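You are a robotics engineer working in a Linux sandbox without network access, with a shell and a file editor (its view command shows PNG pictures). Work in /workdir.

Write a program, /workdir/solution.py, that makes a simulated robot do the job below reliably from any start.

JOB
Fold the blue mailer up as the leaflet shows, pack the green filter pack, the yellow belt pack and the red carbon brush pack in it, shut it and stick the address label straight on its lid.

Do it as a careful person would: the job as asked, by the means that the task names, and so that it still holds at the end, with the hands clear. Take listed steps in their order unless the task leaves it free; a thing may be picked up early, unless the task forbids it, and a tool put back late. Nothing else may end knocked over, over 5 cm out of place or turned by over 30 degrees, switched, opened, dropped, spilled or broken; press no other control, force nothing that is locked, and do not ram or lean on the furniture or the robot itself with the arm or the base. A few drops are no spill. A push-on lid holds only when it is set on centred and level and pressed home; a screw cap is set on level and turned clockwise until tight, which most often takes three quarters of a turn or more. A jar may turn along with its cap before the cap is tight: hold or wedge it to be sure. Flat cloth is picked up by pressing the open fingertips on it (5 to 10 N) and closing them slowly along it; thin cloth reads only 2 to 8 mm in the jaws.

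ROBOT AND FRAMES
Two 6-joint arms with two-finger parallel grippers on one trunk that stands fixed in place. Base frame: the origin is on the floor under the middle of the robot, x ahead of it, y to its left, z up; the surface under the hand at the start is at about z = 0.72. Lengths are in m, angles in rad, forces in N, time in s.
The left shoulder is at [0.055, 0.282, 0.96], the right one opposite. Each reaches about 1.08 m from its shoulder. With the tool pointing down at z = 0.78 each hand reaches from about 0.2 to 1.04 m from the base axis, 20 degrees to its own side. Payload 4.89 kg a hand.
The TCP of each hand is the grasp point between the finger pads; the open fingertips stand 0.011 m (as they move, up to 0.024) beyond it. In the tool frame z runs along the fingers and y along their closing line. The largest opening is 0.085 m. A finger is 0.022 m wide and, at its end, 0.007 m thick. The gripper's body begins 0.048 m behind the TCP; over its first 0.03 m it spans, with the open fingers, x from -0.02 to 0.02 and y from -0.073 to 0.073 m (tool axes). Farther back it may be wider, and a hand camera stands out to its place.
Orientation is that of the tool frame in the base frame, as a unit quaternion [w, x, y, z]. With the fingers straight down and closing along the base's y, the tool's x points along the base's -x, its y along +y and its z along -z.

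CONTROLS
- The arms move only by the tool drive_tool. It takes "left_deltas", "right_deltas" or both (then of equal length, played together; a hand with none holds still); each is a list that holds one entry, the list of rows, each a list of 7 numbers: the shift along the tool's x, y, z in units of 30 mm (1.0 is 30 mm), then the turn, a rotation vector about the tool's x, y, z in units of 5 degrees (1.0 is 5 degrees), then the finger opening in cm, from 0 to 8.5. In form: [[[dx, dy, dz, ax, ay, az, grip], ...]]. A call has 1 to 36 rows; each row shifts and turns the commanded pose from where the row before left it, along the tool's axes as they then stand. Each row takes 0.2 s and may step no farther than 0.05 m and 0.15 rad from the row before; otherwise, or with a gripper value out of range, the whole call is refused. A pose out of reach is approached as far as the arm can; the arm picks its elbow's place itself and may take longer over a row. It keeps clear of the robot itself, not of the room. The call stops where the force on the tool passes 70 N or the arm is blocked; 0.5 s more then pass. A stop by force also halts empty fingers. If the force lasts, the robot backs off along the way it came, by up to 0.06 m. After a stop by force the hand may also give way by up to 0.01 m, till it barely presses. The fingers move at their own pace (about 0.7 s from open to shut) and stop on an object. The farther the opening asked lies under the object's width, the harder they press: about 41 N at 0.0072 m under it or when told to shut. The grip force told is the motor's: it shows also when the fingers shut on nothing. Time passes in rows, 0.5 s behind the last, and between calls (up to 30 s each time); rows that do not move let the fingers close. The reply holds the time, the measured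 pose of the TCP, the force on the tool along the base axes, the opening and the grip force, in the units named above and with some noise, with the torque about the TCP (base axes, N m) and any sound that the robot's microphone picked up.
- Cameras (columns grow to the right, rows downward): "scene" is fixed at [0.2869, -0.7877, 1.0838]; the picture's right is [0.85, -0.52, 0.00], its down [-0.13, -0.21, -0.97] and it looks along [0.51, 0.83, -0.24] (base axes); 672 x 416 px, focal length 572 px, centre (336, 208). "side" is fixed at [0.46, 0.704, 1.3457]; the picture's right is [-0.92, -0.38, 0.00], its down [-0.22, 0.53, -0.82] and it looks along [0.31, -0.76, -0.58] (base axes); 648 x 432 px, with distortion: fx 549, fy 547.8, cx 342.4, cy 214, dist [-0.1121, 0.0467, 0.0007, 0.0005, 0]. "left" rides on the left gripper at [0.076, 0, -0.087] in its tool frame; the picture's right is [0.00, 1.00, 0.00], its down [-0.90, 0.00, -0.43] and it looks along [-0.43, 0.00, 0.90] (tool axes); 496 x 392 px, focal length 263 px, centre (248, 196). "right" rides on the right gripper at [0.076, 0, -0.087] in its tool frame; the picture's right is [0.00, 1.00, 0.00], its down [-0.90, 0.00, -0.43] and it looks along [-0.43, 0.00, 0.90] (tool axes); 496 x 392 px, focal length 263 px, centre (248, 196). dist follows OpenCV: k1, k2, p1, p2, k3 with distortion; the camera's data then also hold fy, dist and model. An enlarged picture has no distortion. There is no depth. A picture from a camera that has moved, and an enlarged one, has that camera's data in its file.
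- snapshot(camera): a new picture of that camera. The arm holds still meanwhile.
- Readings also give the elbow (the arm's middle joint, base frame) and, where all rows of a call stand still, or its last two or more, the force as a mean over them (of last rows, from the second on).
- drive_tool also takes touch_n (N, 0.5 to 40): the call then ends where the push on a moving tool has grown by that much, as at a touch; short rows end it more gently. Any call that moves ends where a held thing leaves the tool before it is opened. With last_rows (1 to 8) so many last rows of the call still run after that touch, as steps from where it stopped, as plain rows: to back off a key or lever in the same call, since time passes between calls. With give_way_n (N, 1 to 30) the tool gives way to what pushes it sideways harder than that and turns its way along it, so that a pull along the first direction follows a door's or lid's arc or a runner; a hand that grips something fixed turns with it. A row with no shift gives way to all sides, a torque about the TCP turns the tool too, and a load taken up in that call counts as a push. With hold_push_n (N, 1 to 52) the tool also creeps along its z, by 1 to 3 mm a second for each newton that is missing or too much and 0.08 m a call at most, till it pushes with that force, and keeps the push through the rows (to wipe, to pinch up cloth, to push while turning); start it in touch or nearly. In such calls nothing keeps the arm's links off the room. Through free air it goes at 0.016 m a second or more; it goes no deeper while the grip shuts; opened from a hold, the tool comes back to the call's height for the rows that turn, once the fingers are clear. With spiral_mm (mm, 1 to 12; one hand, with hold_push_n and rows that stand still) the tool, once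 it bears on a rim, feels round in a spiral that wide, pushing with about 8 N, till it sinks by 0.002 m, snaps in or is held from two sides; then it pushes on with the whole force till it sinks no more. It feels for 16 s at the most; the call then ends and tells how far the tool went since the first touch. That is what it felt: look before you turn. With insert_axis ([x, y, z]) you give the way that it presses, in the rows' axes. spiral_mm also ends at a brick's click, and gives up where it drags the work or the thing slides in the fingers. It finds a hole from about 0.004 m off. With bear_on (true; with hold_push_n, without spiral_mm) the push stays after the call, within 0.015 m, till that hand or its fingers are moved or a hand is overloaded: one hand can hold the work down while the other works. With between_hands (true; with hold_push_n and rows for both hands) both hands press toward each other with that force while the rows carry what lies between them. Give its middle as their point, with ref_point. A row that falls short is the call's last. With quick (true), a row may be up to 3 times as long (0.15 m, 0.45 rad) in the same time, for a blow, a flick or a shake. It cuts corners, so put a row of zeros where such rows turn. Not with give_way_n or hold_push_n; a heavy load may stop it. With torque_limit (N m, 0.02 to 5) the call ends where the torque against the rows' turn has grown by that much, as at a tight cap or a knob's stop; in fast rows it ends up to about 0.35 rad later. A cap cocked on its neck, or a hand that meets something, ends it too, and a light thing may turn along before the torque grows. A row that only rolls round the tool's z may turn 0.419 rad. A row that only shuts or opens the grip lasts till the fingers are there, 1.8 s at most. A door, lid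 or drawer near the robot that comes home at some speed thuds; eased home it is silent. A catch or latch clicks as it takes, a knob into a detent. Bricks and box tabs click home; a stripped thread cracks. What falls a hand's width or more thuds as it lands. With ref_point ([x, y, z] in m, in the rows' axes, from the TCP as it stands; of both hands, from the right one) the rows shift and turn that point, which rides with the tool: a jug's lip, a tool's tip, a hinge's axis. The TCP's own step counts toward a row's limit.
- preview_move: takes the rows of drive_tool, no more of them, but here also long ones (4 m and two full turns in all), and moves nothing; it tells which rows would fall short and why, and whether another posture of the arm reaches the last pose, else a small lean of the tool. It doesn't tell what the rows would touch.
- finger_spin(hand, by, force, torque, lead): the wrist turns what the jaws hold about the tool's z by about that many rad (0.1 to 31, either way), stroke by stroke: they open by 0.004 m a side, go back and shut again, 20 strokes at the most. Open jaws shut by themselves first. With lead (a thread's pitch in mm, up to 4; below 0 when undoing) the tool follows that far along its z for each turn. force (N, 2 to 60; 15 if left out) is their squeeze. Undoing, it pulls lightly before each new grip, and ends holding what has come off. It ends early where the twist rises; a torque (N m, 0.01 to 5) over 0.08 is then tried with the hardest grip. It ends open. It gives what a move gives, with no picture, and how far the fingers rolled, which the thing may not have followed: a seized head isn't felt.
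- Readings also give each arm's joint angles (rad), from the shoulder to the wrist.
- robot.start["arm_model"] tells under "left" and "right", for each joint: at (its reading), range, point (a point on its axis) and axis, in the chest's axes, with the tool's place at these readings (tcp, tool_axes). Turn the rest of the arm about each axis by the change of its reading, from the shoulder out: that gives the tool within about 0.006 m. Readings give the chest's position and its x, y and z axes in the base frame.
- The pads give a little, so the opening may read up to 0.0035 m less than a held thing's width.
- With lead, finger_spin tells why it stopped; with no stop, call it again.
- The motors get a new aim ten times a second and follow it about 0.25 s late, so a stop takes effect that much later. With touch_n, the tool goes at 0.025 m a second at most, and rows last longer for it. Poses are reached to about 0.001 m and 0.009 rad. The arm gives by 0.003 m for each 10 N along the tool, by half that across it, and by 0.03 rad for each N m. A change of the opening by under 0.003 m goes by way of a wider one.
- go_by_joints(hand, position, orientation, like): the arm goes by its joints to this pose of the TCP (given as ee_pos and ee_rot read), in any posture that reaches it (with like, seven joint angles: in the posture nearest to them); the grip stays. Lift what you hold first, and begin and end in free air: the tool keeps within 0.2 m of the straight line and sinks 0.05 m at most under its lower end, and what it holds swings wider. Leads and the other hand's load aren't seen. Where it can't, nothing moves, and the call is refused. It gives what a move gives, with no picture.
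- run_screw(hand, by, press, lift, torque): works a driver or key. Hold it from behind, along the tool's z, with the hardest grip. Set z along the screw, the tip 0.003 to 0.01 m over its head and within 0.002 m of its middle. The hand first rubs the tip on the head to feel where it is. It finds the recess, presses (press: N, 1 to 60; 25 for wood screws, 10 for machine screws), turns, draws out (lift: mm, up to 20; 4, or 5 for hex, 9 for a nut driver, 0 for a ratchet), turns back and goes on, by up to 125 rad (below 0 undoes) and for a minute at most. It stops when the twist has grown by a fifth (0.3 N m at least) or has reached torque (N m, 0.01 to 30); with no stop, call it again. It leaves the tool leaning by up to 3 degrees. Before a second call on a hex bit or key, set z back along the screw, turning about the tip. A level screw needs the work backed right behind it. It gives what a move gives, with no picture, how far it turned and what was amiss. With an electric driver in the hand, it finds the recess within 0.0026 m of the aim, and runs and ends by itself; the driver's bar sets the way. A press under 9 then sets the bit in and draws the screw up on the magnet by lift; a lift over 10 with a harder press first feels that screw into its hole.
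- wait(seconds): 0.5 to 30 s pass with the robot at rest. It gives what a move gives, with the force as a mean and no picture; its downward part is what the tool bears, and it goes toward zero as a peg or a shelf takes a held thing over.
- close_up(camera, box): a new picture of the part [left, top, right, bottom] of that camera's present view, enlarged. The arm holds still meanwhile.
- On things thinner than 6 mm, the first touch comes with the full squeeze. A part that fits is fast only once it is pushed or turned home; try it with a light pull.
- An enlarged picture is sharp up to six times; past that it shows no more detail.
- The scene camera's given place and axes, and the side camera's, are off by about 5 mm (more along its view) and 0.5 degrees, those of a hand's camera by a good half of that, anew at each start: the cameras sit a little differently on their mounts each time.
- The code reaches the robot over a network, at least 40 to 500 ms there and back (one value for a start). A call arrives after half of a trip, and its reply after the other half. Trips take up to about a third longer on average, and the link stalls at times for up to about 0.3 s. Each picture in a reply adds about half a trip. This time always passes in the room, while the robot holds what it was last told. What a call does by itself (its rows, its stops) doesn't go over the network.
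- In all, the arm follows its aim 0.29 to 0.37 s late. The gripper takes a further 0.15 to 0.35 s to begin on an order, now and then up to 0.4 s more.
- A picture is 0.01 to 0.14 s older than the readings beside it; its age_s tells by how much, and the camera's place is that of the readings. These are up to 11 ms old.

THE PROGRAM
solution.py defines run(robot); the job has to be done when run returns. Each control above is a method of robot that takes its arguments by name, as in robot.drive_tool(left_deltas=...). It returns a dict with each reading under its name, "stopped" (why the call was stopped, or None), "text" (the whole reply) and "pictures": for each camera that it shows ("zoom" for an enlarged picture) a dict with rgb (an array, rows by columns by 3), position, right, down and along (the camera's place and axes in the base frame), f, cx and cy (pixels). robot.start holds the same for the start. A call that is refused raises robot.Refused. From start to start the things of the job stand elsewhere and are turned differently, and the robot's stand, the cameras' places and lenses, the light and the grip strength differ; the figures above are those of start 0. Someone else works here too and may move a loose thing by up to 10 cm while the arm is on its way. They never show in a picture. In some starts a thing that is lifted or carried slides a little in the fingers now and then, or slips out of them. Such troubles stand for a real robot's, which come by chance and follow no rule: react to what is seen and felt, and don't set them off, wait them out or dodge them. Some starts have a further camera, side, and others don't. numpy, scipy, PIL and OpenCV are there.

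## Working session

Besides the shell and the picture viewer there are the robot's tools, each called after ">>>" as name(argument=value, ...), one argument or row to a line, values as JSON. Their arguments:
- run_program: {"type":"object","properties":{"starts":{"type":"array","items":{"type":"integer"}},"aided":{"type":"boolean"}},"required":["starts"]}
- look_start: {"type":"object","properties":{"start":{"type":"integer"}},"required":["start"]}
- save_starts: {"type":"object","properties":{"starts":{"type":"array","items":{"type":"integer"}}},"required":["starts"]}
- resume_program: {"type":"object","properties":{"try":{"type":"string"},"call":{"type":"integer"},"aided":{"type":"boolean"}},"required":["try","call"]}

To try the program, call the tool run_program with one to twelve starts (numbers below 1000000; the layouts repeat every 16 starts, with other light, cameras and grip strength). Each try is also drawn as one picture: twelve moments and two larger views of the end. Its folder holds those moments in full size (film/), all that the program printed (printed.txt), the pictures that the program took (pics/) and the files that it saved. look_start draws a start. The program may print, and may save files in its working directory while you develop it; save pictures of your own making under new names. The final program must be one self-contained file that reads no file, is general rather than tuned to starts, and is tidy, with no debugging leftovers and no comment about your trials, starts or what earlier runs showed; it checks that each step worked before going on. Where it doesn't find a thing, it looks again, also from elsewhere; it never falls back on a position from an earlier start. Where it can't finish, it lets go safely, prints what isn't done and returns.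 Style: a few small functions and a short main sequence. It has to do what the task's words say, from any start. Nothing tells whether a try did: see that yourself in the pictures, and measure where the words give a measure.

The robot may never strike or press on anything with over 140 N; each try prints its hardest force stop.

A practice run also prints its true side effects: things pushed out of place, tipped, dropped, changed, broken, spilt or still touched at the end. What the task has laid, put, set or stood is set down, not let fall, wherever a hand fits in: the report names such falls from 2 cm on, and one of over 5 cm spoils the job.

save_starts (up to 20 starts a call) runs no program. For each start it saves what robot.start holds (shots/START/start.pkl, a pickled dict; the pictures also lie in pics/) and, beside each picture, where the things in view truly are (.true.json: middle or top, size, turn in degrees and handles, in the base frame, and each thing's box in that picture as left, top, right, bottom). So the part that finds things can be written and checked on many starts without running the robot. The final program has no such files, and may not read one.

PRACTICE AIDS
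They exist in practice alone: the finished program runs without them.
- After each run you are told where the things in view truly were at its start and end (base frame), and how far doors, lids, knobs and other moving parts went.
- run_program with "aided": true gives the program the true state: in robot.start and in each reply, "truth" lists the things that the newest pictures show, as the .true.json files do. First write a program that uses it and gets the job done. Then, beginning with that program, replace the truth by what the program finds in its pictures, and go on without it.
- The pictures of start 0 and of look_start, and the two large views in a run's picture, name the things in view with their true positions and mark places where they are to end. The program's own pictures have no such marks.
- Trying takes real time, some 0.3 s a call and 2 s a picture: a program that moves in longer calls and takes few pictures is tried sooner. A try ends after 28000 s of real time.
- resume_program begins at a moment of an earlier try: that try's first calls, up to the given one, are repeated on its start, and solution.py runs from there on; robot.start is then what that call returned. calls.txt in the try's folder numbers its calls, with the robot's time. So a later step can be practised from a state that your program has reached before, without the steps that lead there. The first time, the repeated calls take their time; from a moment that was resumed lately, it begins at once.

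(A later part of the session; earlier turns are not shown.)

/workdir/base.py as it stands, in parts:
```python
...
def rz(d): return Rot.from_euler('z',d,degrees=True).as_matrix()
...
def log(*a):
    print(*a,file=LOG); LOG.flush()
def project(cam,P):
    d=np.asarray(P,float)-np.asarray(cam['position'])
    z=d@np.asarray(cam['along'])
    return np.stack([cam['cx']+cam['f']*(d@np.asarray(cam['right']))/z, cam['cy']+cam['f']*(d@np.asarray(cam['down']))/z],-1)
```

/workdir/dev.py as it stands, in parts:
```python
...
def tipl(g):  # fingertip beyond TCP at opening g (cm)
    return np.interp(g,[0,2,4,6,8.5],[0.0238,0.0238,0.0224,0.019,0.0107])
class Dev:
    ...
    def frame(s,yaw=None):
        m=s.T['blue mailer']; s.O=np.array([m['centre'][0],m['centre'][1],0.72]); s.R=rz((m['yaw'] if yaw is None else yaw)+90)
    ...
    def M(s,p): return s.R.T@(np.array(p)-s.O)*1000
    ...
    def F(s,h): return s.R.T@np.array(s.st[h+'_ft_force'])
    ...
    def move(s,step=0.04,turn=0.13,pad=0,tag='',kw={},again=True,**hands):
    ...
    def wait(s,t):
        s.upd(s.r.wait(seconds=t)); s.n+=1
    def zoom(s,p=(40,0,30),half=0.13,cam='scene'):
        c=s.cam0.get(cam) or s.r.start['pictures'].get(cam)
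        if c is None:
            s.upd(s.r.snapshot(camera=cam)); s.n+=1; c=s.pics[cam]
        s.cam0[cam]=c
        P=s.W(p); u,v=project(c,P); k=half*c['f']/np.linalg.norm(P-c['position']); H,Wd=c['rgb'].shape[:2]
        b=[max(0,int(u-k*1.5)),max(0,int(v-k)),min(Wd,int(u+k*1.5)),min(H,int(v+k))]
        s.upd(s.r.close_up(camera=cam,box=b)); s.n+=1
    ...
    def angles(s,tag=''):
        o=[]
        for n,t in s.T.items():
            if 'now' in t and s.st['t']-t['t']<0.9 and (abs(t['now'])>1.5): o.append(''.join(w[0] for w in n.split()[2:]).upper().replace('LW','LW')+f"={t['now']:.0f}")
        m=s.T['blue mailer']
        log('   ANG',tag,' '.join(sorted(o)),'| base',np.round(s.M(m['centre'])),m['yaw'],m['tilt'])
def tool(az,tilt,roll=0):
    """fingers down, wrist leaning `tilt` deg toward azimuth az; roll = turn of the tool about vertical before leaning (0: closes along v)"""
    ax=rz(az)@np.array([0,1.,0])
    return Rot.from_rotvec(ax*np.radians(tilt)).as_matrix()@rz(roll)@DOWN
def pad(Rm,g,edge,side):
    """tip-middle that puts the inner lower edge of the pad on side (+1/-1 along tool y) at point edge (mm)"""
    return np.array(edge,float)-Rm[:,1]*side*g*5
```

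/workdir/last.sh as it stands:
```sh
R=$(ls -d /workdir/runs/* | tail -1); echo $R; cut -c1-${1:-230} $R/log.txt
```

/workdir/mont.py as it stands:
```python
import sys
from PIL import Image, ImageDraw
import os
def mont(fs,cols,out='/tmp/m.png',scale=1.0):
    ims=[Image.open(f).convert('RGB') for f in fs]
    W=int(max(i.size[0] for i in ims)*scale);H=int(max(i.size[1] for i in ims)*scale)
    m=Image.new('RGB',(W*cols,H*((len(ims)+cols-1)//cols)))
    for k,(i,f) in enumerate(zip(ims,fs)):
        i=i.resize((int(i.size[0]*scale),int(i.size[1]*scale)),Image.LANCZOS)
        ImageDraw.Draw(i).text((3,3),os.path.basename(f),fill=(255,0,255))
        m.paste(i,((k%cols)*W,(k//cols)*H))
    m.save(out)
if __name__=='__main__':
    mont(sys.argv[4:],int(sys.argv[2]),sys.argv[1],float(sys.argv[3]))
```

View /tmp/m.png

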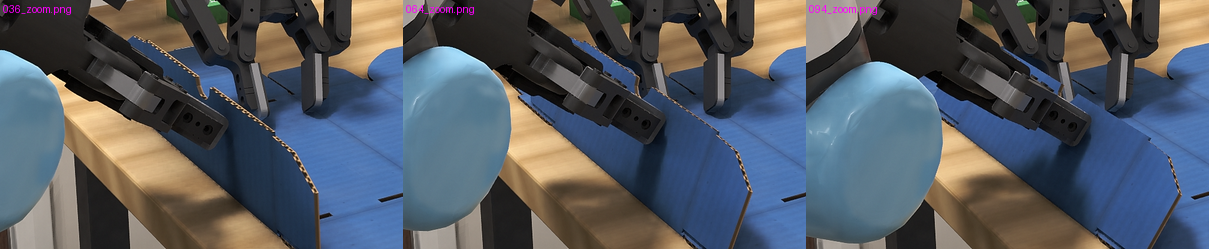

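```bash
cd /workdir; cat > solution.py <<'E'
exec(open('/workdir/dev.py').read())
def run(robot):
    d=Dev(robot); d.frame(-92.3)
    RL=tool(70,35,90); RR=tool(180,50,0); g=0
    P=lambda u,z: ((u,-35,z),RR,g)
    d.move(left=[((25,55,60),RL,4)],right=[P(-190,60)],pad=2,tag='skip')
    d.move(left=((25,55,14),RL),tag='skip')
    d.move(left=((25,55,4),RL),pad=2,tag='skip',step=0.003)
    d.move(left=((-10,55,4),RL),step=0.005,pad=2,tag='skip')
    d.move(left=((-10,55,16),RL),pad=2,tag='skip')
    d.zoom((-80,0,30),0.08); d.angles(); d.frame()
    RL=tool(70,35,0)
    d.move(left=[((45,50,16),RL,0)],pad=2,tag='skip')
    d.move(left=[((45,50,-6),RL,0)],pad=2,tag='press',step=0.003)
    d.move(right=[P(-150,-25),P(-106,-25)],pad=2)
    def at(a,r=42,off=9):
        A=np.radians(a); r=np.interp(a,[0,30],[52,r]); return P(-53.7-r*np.cos(A)-off*np.sin(A),1.5+r*np.sin(A)-off*np.cos(A))
    def th():
        d.zoom((-60,0,30),0.08); return d.T['blue mailer front wall']['now']
    cur=0
    for a,dw in ((45,0),(60,0),(90,0),(90,0),(90,20),(120,0),(140,0),(160,0),(175,0),(175,0),(175,20),(182,0)):
        d.move(right=[at(x) for x in np.linspace(cur,a,10)],step=0.01,tag='skip',pad=2)
        if dw: d.wait(dw)
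        t1=th(); F=d.F('right')
        cur=max(0,a*0.5-25)
        d.move(right=[at(x) for x in np.linspace(a,cur,10)],step=0.01,tag='skip',pad=2)
        t2=th(); d.wait(10); t3=th()
        log(a,dw,'max',t1,F.round(1),'rest',t2,t3,d.F('right').round(1))
E
```

```text
(no output)
```

>>> run_program(
  starts=[0],
  aided=true,
)

```text
start 0: the program ran to its end; ended at 269 s after 83 calls; force stops 0; side effects: spares mailer is still touched; picture: runs/012_start0/film.png
truly, at the start (base frame, m): blue mailer middle [0.676, -0.041, 0.721], turned -92.0 degrees; green filter pack middle [0.752, 0.267, 0.729], turned -176.0 degrees; blue mailer inside top [0.68, -0.041, 0.723], turned -92.0 degrees; yellow belt pack middle [0.934, 0.267, 0.728], turned 32.0 degrees; red carbon brush pack middle [0.905, 0.148, 0.729], turned -23.0 degrees; address label middle [0.806, -0.305, 0.795], turned -128.0 degrees; blue mailer left inner wall middle [0.684, 0.158, 0.721], turned to 0.0 degrees (shut 90.0, open 0.0); blue mailer left wall top middle [0.683, 0.124, 0.721], turned to 0.0 degrees (shut 90.0, open 0.0); blue mailer left outer wall middle [0.682, 0.089, 0.721], turned to -0.0 degrees (shut 90.0, open 0.0); blue mailer left front ear middle [0.597, 0.081, 0.721], turned to -0.0 degrees (shut 90.0, open 0.0); blue mailer right inner wall middle [0.667, -0.239, 0.721], turned to 0.0 degrees (shut 90.0, open 0.0); blue mailer right wall top middle [0.669, -0.205, 0.721], turned to 0.0 degrees (shut 90.0, open 0.0); blue mailer left back ear middle [0.765, 0.074, 0.721], turned to 0.0 degrees (shut 90.0, open 0.0); label feeder middle [0.844, -0.335, 0.757], turned -128.0 degrees; blue mailer right outer wall middle [0.67, -0.17, 0.721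], turned to -0.0 degrees (shut 90.0, open 0.0); blue mailer right front ear middle [0.587, -0.155, 0.721], turned to -0.0 degrees (shut 90.0, open 0.0)
truly, at the end (base frame, m): blue mailer middle [0.683, -0.051, 0.722], turned -73.0 degrees; green filter pack middle [0.752, 0.267, 0.729], turned -176.0 degrees; blue mailer inside top [0.687, -0.049, 0.723], turned -73.0 degrees; yellow belt pack middle [0.934, 0.267, 0.728], turned 32.0 degrees; red carbon brush pack middle [0.905, 0.148, 0.729], turned -23.0 degrees; address label middle [0.806, -0.305, 0.795], turned -128.0 degrees; blue mailer front wall middle [0.625, -0.069, 0.752], turned to 76.5 degrees (shut 90.0, open 0.0); blue mailer left back ear middle [0.728, 0.087, 0.725], turned to 1.2 degrees (shut 90.0, open 0.0); blue mailer back wall middle [0.764, -0.025, 0.724], turned to 5.4 degrees (shut 90.0, open 0.0); blue mailer left outer wall middle [0.645, 0.073, 0.722], turned to 0.4 degrees (shut 90.0, open 0.0); blue mailer left wall top middle [0.634, 0.107, 0.722], turned to -0.0 degrees (shut 90.0, open 0.0); blue mailer left front ear middle [0.59, 0.045, 0.751], turned to -0.0 degrees (shut 90.0, open 0.0); blue mailer left lid wing middle [0.811, 0.104, 0.732], turned to 1.2 degrees (shut 90.0, open 0.0); blue mailer lid middle [0.844, -0.001, 0.732], turned to -0.6 degrees (shut 90.0, open 0.0); blue mailer right front ear middle [0.661, -0.182, 0.751], turned to 0.1 degrees (shut 90.0, open 0.0); blue mailer left inner wall middle [0.624, 0.139, 0.722], turned to -0.0 degrees (shut 90.0, open 0.0)
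truly, parts that move: blue mailer left inner wall turns from 90 (shut) to 0 (open) degrees: 0 at the start, 0 to 0 on the way, -0 at the end; blue mailer left wall top turns from 90 (shut) to 0 (open) degrees: 0 at the start, 0 to 0 on the way, -0 at the end; blue mailer left outer wall turns from 90 (shut) to 0 (open) degrees: -0 at the start, -0 to 4.6 on the way, 0.4 at the end; blue mailer left front ear turns from 90 (shut) to 0 (open) degrees: -0 at the start, -0 to -0 on the way, -0 at the end; blue mailer right inner wall turns from 90 (shut) to 0 (open) degrees: 0 at the start, 0 to 0 on the way, 0 at the end; blue mailer right wall top turns from 90 (shut) to 0 (open) degrees: 0 at the start, 0 to 0 on the way, 0 at the end; blue mailer left back ear turns from 90 (shut) to 0 (open) degrees: 0 at the start, 0 to 2.1 on the way, 1.2 at the end; blue mailer right outer wall turns from 90 (shut) to 0 (open) degrees: -0 at the start, -0 to 1.7 on the way, 0.3 at the end
```

```bash
cd /workdir; ./last.sh
```

```text
/workdir/runs/012_start0
   ANG   | base [-18.  -4.   2.] -89.0 0
#8 t=16.9 press L tip[45.6 50.2  5.3] F[-10.    2.   26.3] g0.0
#9 t=19.0  R tip[-105.7  -34.2  -26.2] F[-3.6  0.6  0.8] g0.0
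45 0 max 13.7 [-3.9  0.6 -2.2] rest 2.7 2.7 [ 0.4  0.4 -0.2]
60 0 max 17.6 [-4.8 -0.6 -1.7] rest 6.6 6.6 [-1.1 -0.5 -1.2]
90 0 max 23.0 [-10.   -3.   -3.1] rest 10.1 10.1 [-0.7 -0.2  0. ]
90 0 max 22.9 [-7.5 -2.8 -2.6] rest 9.8 9.8 [-1.3 -0.8 -0.3]
90 20 max 22.9 [-6.1 -2.6 -2.9] rest 9.5 9.5 [-0.3  0.4 -0.1]
120 0 max 22.9 [-9.4 -2.  -1. ] rest 11.8 11.8 [-0.5  0.   0.7]
140 0 max 38.8 [-25.1 -18.9   3.7] rest 20.3 20.3 [-1.4 -0.4  0.3]
160 0 max 111.6 [-7.   1.3  1.3] rest 57.3 57.3 [-0.5  0.6  0. ]
175 0 max 128.4 [-4.1  1.4  7.8] rest 67.0 67.0 [ 0.   0.  -0.7]
175 0 max 128.4 [-4.1 -0.3  5.3] rest 70.7 70.7 [ 0.4 -0.7  0.7]
175 20 max 128.6 [-3.4 -0.2  6. ] rest 76.2 76.2 [ 0.8 -0.3  0.3]
182 0 max 129.7 [-5.4 -1.9 14. ] rest 76.5 76.5 [ 0.4  0.3 -0.5]
```

```bash
cd /workdir
cat > kin.py <<'E'
import numpy as np, pickle
from scipy.spatial.transform import Rotation as Rot
from scipy.optimize import least_squares
AM=pickle.load(open('/workdir/shots/0/start.pkl','rb'))['arm_model']
J=[0,1,3,4,5,6]
def fk(h,q,full=False):
    m=AM[h]; R=np.eye(3); t=np.zeros(3); pts=[]
    for k,j in enumerate(J):
        a=np.array(m['axis'][j]); a/=np.linalg.norm(a); p=np.array(m['point'][j])
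        pts.append(R@p+t+[0,0,.96])
        Rj=Rot.from_rotvec(a*(q[k]-m['at'][j])).as_matrix()
        t=R@(p-Rj@p)+t; R=R@Rj
    P=R@np.array(m['tcp'])+t+[0,0,.96]; Rt=R@np.array(m['tool_axes']).T
    return (P,Rt,pts) if full else (P,Rt)
def ik(h,P,R,q0=None):
    m=AM[h]; q0=np.array([m['at'][j] for j in J]) if q0 is None else q0
    lo=[m['range'][j][0] for j in J]; hi=[m['range'][j][1] for j in J]
    def f(q):
        p,r=fk(h,q); return np.r_[p-P,0.3*Rot.from_matrix(r@R.T).as_rotvec()]
    s=least_squares(f,np.clip(q0,np.array(lo)+1e-4,np.array(hi)-1e-4),bounds=(lo,hi)); return s.x,np.linalg.norm(s.fun)
E
cat > lay.py <<'E'
import json,glob,numpy as np
def layout(s):
    th={}
    for f in glob.glob(f'/workdir/shots/{s}/pics/*.true.json'):
        for t in json.load(open(f))['things']: th[t['name']]=t
    m=th['blue mailer']; a=np.radians(m['yaw']+90); R=np.array([[np.cos(a),-np.sin(a)],[np.sin(a),np.cos(a)]])
    l=th['address label']; b=np.radians(l['yaw']+90)
    th['fc']=np.array(l['centre'][:2])+0.048*np.array([np.cos(b),np.sin(b)])
    return th,np.array(m['centre'][:2]),R
if __name__=='__main__':
  for s in range(16):
    th,O,R=layout(s); y=th['blue mailer']['yaw']
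    f=lambda c:(R.T@(np.array(c[:2])-O)*1000).round().astype(int)
    print(s,O,int(y+90),'feeder',f(th['fc']),int(th['address label']['yaw']-y),*[f(th[n]['centre']) for n in ('green filter pack','yellow belt pack','red carbon brush pack')])
E
python3 lay.py
python3 - <<'E'
import os; os.chdir('/tmp')
exec(open('/workdir/base.py').read())
sys.path.insert(0,'/workdir')
from lay import layout
ims=[]
for s in range(16):
    th,O,R=layout(s); st=pickle.load(open(f'/workdir/shots/{s}/start.pkl','rb'))
    V,U=np.meshgrid(np.arange(.6,-.6,-.0027),np.arange(.45,-.25,-.0027))
    P=np.concatenate([np.stack([U,V],-1)@R.T+O,U[...,None]*0+.72],-1)
    c=st['pictures']['scene']; q=project(c,P).astype(np.float32)
    ims.append(cv2.remap(c['rgb'][...,::-1].copy(),q[...,0],q[...,1],cv2.INTER_LINEAR))
cv2.imwrite('/tmp/m.png',np.vstack([np.hstack(ims[i:i+4]) for i in range(0,16,4)]))
E
```

```text
0 [ 0.676 -0.041] -2 feeder [ 178 -288] -36 [ 65 310] [247 317] [222 197]
1 [ 0.741 -0.013] 21 feeder [ 125 -305] -31 [ 85 282] [210 169] [242 245]
2 [0.745 0.058] -37 feeder [ 323 -209] 32 [-152  276] [ 21 263] [171 212]
3 [0.711 0.025] -24 feeder [ 350 -183] 20 [-93 274] [154 426] [154 260]
4 [ 0.684 -0.075] 6 feeder [ 251 -333] -10 [ 39 327] [189 319] [257 186]
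5 [ 0.717 -0.102] 0 feeder [ 173 -225] 37 [192 266] [-55 355] [251 163]
6 [0.751 0.047] -38 feeder [ 311 -158] 59 [-244  128] [-105  318] [  0 298]
7 [0.695 0.059] 10 feeder [ -10 -297] 3 [ 85 334] [211 321] [129 229]
8 [0.763 0.055] -6 feeder [ 322 -261] 17 [-42 368] [250 351] [176 248]
9 [ 0.727 -0.053] -9 feeder [ 278 -290] 22 [-30 302] [116 321] [252 186]
10 [0.719 0.02 ] -19 feeder [ 424 -219] 5 [ 31 328] [162 330] [126 225]
11 [ 0.648 -0.106] 13 feeder [ 280 -246] 28 [-124  291] [ 97 437] [113 319]
12 [ 0.576 -0.161] 33 feeder [ 253 -233] -5 [236 313] [138 214] [-86 290]
13 [ 0.757 -0.003] -11 feeder [ 240 -251] 3 [-98 262] [113 340] [-78 361]
14 [0.732 0.098] 16 feeder [  -9 -333] -39 [224 277] [ 33 345] [145 191]
15 [ 0.713 -0.056] 11 feeder [ 126 -368] -11 [111 256] [326 262] [323 137]
```

View /tmp/m.png

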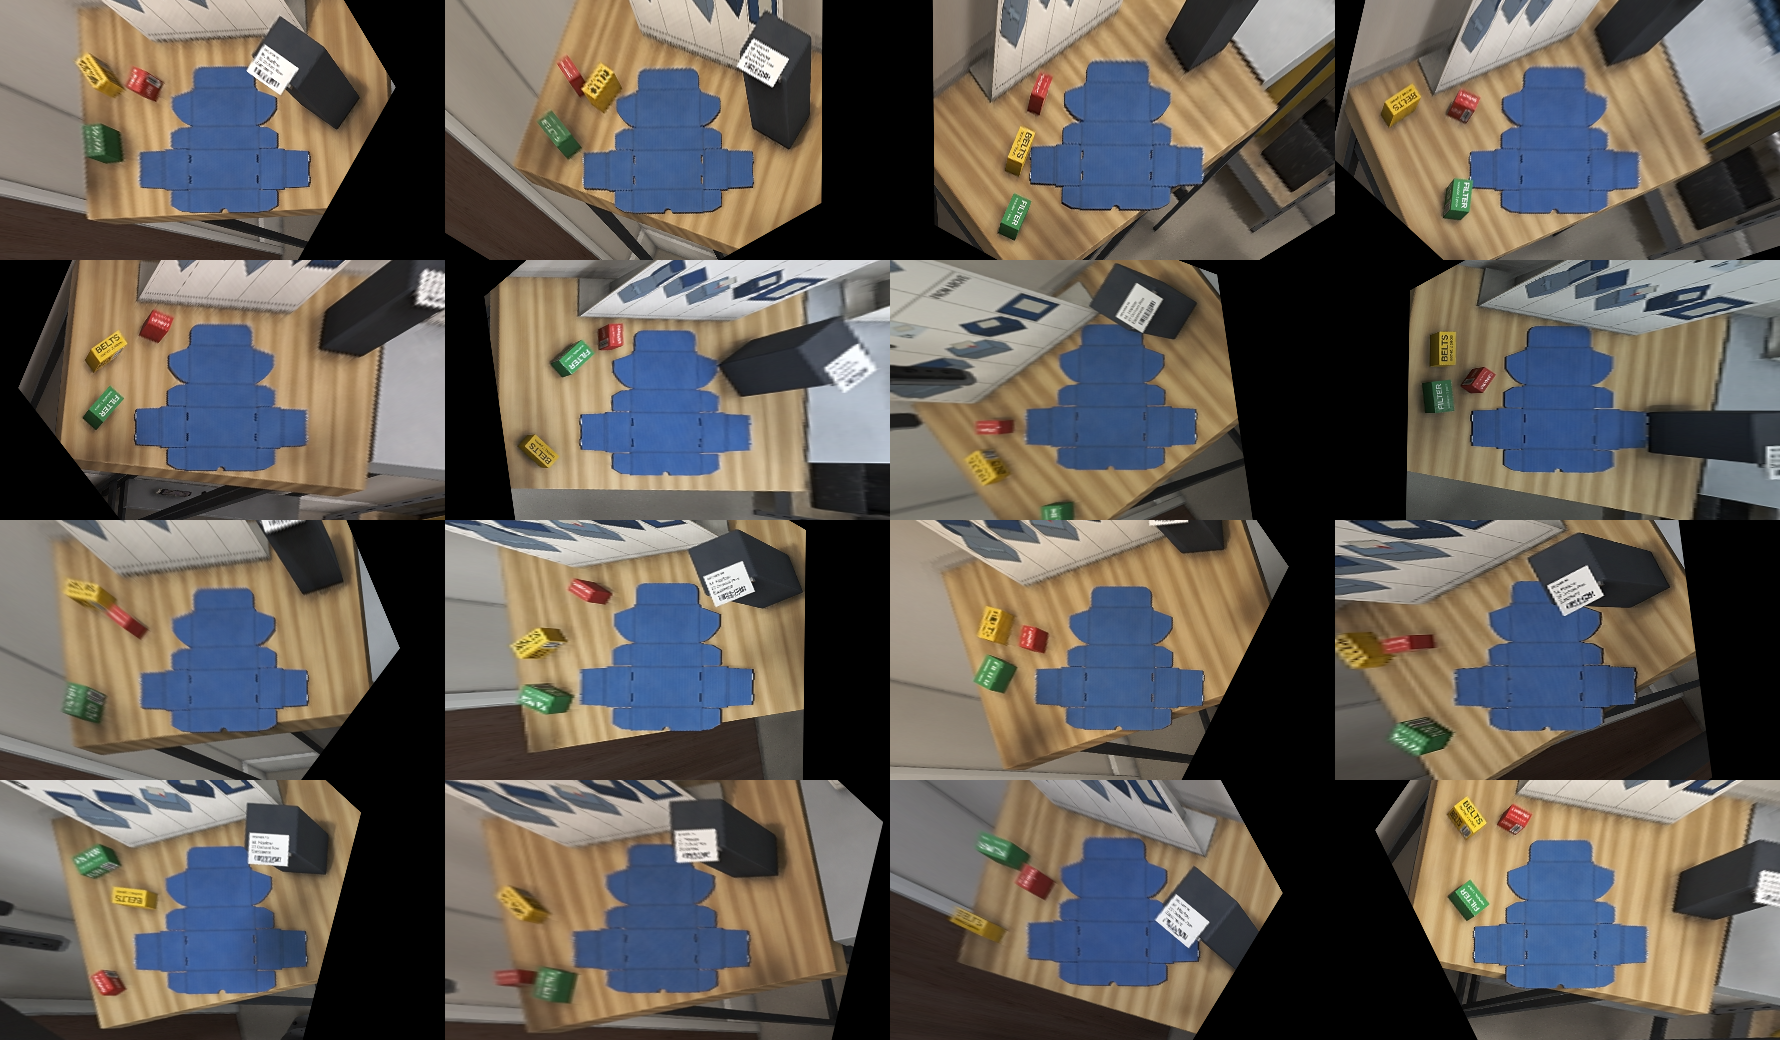

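```bash
cd /workdir
cat >> dev.py <<'E'
import time
def S(a): return np.sin(np.radians(a))
def C(a): return np.cos(np.radians(a))
class Dev2(Dev):
    def look(s,tag='',p=(20,0,50),half=0.16,refit=True,cams=('scene','side')):
        for c in cams: s.zoom(p,half,c)
        m=s.T['blue mailer']; o=[]
        for n,t in s.T.items():
            if 'now' in t and s.st['t']-t['t']<0.01 and abs(t['now'])>2.5: o.append(''.join(w[0] for w in n.split()[2:]).upper()+f"={t['now']:.0f}")
        log('   ANG',tag,' '.join(sorted(o)),'| base',np.round(s.M(m['centre'])),m['yaw'],m['tilt'],f'real {time.time()-T0:.0f}')
        if refit: s.fit()
    def fit(s):
        m=s.T['blue mailer']; A=[(0,0)];B=[m['centre'][:2]]; ys=[m['yaw']+90]
        for n,t in s.T.items():
            if s.st['t']-t['t']>0.01: continue
            k=n[12:]; sg=1 if 'left' in k else -1
            if 'outer wall' in k:
                A.append((0,sg*.0985));B.append(t['pivot'][:2]); ys.append(np.degrees(np.arctan2(sg*t['axis'][1],sg*t['axis'][0])))
        s.R=rz(np.mean(ys)); s.O=np.r_[np.mean(np.array(B)-np.array(A)@s.R[:2,:2].T,0),0.72]
    def now(s,n): return s.T['blue mailer '+n]['now']
    def hold(s,h,uv,R,g,F=30,z=60):
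        z0=3+11*abs(R[2,0])+(g*5+6)*abs(R[2,1])
        s.move(**{h:[((*uv,z0+z),R,g),((*uv,z0+6),R,g)]},tag='skip')
        s.move(**{h:((*uv,z0-F/2.1),R,g)},step=0.003,pad=1,tag='hold')
    def rise(s,h,dz,**k):
        p,R=s.cmd[h]; t=s.M(p+R[:,2]*tipl(s.g[h])); s.move(**{h:(t+[0,0,dz],s.R.T@R)},tag='skip',**k)
T0=time.time()
def away(sg): return (np.array([-40,sg*260,200]),tool(90*sg,20,90*sg),6)
E
cat > proto.py <<'E'
def drag(d,du):
    R=tool(90,20,90); d.hold('left',(20,0),R,8,F=9)
    d.move(left=((20+du,0,3+11*S(20)-4.3),R),step=0.008,pad=1,tag='skip'); d.rise('left',30)
def front(d,top=165):
    RL=tool(90,35,90); RR=tool(180,7,90); g=4
    d.hold('left',(62,35),RL,6.5,F=35,z=20)
    P=lambda u,z: (pad(RR,g,(u,-35,z),1),RR,g)
    d.move(right=[P(-124,60),P(-124,8)],tag='skip')
    d.move(right=[P(-124,-1),P(-108,-1)],step=0.004,pad=1,tag='push')
    def at(a):
        pre=np.interp(a,[0,30,60,90,120],[9,10,6,3,1]); r=np.interp(a,[0,45,90],[63,63,48]); 
        return P(-53.7-r*C(a)-1.5*S(a)+pre,r*S(a)+np.interp(a,[0,90,180],[-1,1.5,3]))
    for a,b in ((0,15),(15,30),(30,60),(60,100),(100,140),(140,top)):
        d.move(right=[at(x) for x in np.linspace(a,b,int((b-a)/5)+1)[1:]],step=0.006,pad=2,tag=f'front {b}')
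        d.look(p=(-40,0,30),half=0.09,refit=False,cams=('scene',))
    d.move(right=[at(x) for x in np.linspace(top,70,10)],tag='skip'); d.rise('right',50)
    d.look(refit=False)
def back(d,top=148,dwell=20):
    RL=tool(90,35,90); RR=tool(0,7,90); g=4
    d.move(right=away(-1),tag='skip')
    d.rise('left',30)
    d.look()
    d.hold('left',(0,60),RL,6,F=35,z=20)
    RR=rz(0)@tool(0,7,90); v=-108
    P=lambda u,z: (pad(RR,g,(u,v,z),-1),RR,g)
    d.move(right=[P(219,100),P(219,8)],tag='skip')
    d.move(right=[P(219,-1),P(203,-1)],step=0.004,pad=1,tag='push')
    def at(a):
        pre=np.interp(a,[0,20,50,90],[7,8,5,0]); r=np.interp(a,[0,40,80],[156.5,155,138]); 
        return P(53.7+r*C(a)+1.5*S(a)-pre,r*S(a)+np.interp(a,[0,90,180],[-1,1.5,3]))
    for a,b in ((0,10),(10,20),(20,40),(40,70),(70,95)):
        d.move(right=[at(x) for x in np.linspace(a,b,int((b-a)/2)+1)[1:]],step=0.01,pad=2,tag=f'back {b}')
        d.look(p=(80,0,60),half=0.15,refit=False,cams=('scene',))
E
cat > solution.py <<'E'
exec(open('/workdir/dev.py').read()); exec(open('/workdir/proto.py').read())
def run(robot):
    d=Dev2(robot); d.fit()
    drag(d,-30); d.look()
    front(d); back(d)
E
cat > sheet.sh <<'E'
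# sheet.sh cols scale sed-selection
R=$(ls -d /workdir/runs/* | tail -1); python3 /workdir/mont.py /tmp/m.png $1 $2 $(ls $R/pics/*.png | grep -v /000_ | sed -n "$3")
E
chmod +x sheet.sh
```

```text
(no output)
```

>>> run_program(
  starts=[0],
  aided=true,
)

```text
start 0: the program ran to its end; ended at 61 s after 46 calls; force stops 0; side effects: spares mailer is still touched; picture: runs/013_start0/film.png
truly, at the start (base frame, m): blue mailer middle [0.676, -0.041, 0.721], turned -92.0 degrees; green filter pack middle [0.752, 0.267, 0.729], turned -176.0 degrees; blue mailer inside top [0.68, -0.041, 0.723], turned -92.0 degrees; yellow belt pack middle [0.934, 0.267, 0.728], turned 32.0 degrees; red carbon brush pack middle [0.905, 0.148, 0.729], turned -23.0 degrees; address label middle [0.806, -0.305, 0.795], turned -128.0 degrees; blue mailer left inner wall middle [0.684, 0.158, 0.721], turned to 0.0 degrees (shut 90.0, open 0.0); blue mailer left wall top middle [0.683, 0.124, 0.721], turned to 0.0 degrees (shut 90.0, open 0.0); blue mailer left outer wall middle [0.682, 0.089, 0.721], turned to -0.0 degrees (shut 90.0, open 0.0); blue mailer left front ear middle [0.597, 0.081, 0.721], turned to -0.0 degrees (shut 90.0, open 0.0); blue mailer right inner wall middle [0.667, -0.239, 0.721], turned to 0.0 degrees (shut 90.0, open 0.0); blue mailer right wall top middle [0.669, -0.205, 0.721], turned to 0.0 degrees (shut 90.0, open 0.0); blue mailer left back ear middle [0.765, 0.074, 0.721], turned to 0.0 degrees (shut 90.0, open 0.0); label feeder middle [0.844, -0.335, 0.757], turned -128.0 degrees; blue mailer right outer wall middle [0.67, -0.17, 0.721], turned to -0.0 degrees (shut 90.0, open 0.0); blue mailer right front ear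 middle [0.587, -0.155, 0.721], turned to -0.0 degrees (shut 90.0, open 0.0)
truly, at the end (base frame, m): blue mailer middle [0.661, -0.04, 0.721], turned -91.0 degrees; green filter pack middle [0.752, 0.267, 0.729], turned -176.0 degrees; blue mailer inside top [0.665, -0.04, 0.723], turned -91.0 degrees; yellow belt pack middle [0.934, 0.267, 0.728], turned 32.0 degrees; red carbon brush pack middle [0.905, 0.148, 0.729], turned -23.0 degrees; address label middle [0.806, -0.305, 0.795], turned -128.0 degrees; blue mailer left outer wall middle [0.663, 0.09, 0.722], turned to 0.1 degrees (shut 90.0, open 0.0); blue mailer left front ear middle [0.593, 0.077, 0.749], turned to -26.7 degrees (shut 90.0, open 0.0); blue mailer front wall middle [0.601, -0.039, 0.752], turned to 77.6 degrees (shut 90.0, open 0.0); blue mailer left wall top middle [0.664, 0.125, 0.722], turned to -0.1 degrees (shut 90.0, open 0.0); blue mailer left back ear middle [0.747, 0.077, 0.722], turned to 0.1 degrees (shut 90.0, open 0.0); blue mailer back wall middle [0.746, -0.042, 0.721], turned to 0.0 degrees (shut 90.0, open 0.0); blue mailer left inner wall middle [0.664, 0.159, 0.722], turned to -0.1 degrees (shut 90.0, open 0.0); blue mailer left lid wing middle [0.831, 0.067, 0.722], turned to 0.1 degrees (shut 90.0, open 0.0); blue mailer right front ear middle [0.589, -0.155, 0.749], turned to -26.7 degrees (shut 90.0, open 0.0); blue mailer lid middle [0.83, -0.043, 0.722], turned to 0.1 degrees (shut 90.0, open 0.0)
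truly, parts that move: blue mailer left inner wall turns from 90 (shut) to 0 (open) degrees: 0 at the start, -0.1 to 0 on the way, -0.1 at the end; blue mailer left wall top turns from 90 (shut) to 0 (open) degrees: 0 at the start, -0.1 to 0 on the way, -0.1 at the end; blue mailer left outer wall turns from 90 (shut) to 0 (open) degrees: -0 at the start, -0 to 0.8 on the way, 0.1 at the end; blue mailer left front ear turns from 90 (shut) to 0 (open) degrees: -0 at the start, -45.4 to 0.1 on the way, -26.7 at the end; blue mailer right inner wall turns from 90 (shut) to 0 (open) degrees: 0 at the start, 0 to 0 on the way, 0 at the end; blue mailer right wall top turns from 90 (shut) to 0 (open) degrees: 0 at the start, -0.1 to 0 on the way, -0.1 at the end; blue mailer left back ear turns from 90 (shut) to 0 (open) degrees: 0 at the start, 0 to 0.1 on the way, 0.1 at the end; blue mailer right outer wall turns from 90 (shut) to 0 (open) degrees: -0 at the start, -0 to 0.3 on the way, 0.1 at the end
```

```bash
cd /workdir; ./last.sh; ./sheet.sh 3 0.6 '4p;6p;8p;14p;16p;17p'
```

```text
/workdir/runs/013_start0
#2 t=5.4 hold L tip[19.8  0.2  6.6] F[-3.4  1.   7.9] g81.1
   (held thing left) stopped in row 1 (left hand): the held thing left the tool; the commanded pose is now the measured one
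   ANG   | base [-17.   0.   2.] -92.0 0 real 16
#9 t=14.0 hold L tip[63.5 35.   8.7] F[-4.7 -0.7 31.4] g67.1
#11 t=19.8 push R tip[-92.7 -34.9   1.1] F[-10.1  -1.5   1. ] g41.5
#12 t=21.5 front 15 R tip[-90.4 -35.6  15.1] F[-9.7 -1.6 -1.6] g41.0
   ANG  FW=13 | base [3. 0. 1.] -91.0 0 real 37
#14 t=23.4 front 30 R tip[-83.2 -35.3  32.5] F[-8.8 -0.3  1.2] g41.0
   ANG  FW=30 | base [3. 0. 1.] -91.0 0 real 42
#16 t=25.9 front 60 R tip[-60.7 -35.1  55.8] F[-8.  -3.   4.9] g41.0
   ANG  FW=61 | base [3. 0. 1.] -91.0 0 real 47
#18 t=28.8 front 100 R tip[-25.3 -34.8  52. ] F[-3.4  0.6  2.1] g40.6
   ANG  FW=96 | base [3. 0. 1.] -91.0 0 real 54
#20 t=31.7 front 140 R tip[  2.1 -34.5  37.3] F[-2.   1.5  3.4] g40.3
   ANG  FW=134 | base [3. 0. 1.] -91.0 0 real 59
#22 t=34.0 front 165 R tip[ 11.5 -34.6  26.2] F[-7.4  0.3 17.6] g41.1
   ANG  FW=152 LFE=-45 RFE=-45 | base [3. 0. 1.] -91.0 0 real 64
   ANG  FW=82 LFE=-27 RFE=-27 | base [3. 0. 1.] -91.0 0 real 75
   (held thing left) stopped in row 1 (left hand): the held thing left the tool; the commanded pose is now the measured one
   ANG  FW=82 LFE=-27 RFE=-27 | base [2. 0. 2.] -91.0 0 real 87
#34 t=49.0 hold L tip[ 0.4 60.9  8.7] F[-6.6  2.1 36. ] g62.8
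#36 t=53.1 push R tip[ -41.  -157.6  139.5] F[ 0.7 -0.5 -0.1] g40.0
#37 t=54.0 back 10 R tip[ -41.  -157.6  139.6] F[-0.3 -0.4 -0.3] g40.0 right hand out of reach, approached as far as the arm can: row 1 (row 
   ANG  FW=78 LFE=-27 RFE=-27 | base [-0.  0.  1.] -91.0 0 real 101
#39 t=55.7 back 20 R tip[ -45.  -165.2  153.5] F[-0.1 -0.1 -0.2] g40.0 right hand out of reach, approached as far as the arm can: row 4 (row 
   ANG  FW=78 LFE=-27 RFE=-27 | base [-0.  0.  1.] -91.0 0 real 104
#41 t=57.4 back 40 R tip[ -48.3 -173.1  165.8] F[ 0.2 -0.4 -0.3] g40.0 right hand out of reach, approached as far as the arm can: row 4 (row 
   ANG  FW=78 LFE=-27 RFE=-27 | base [-0.  0.  1.] -91.0 0 real 108
#43 t=58.9 back 70 R tip[ -49.1 -182.   170.2] F[ 0.  -0.3 -0.4] g40.0 right hand out of reach, approached as far as the arm can: row 3 (row 
   ANG  FW=78 LFE=-27 RFE=-27 | base [-0.  0.  1.] -91.0 0 real 112
#45 t=60.4 back 95 R tip[ -48.6 -189.1  168.7] F[ 0.4 -0.1  0.4] g40.0 right hand out of reach, approached as far as the arm can: row 3 (row 
   ANG  FW=78 LFE=-27 RFE=-27 | base [-0.  0.  1.] -91.0 0 real 115
```

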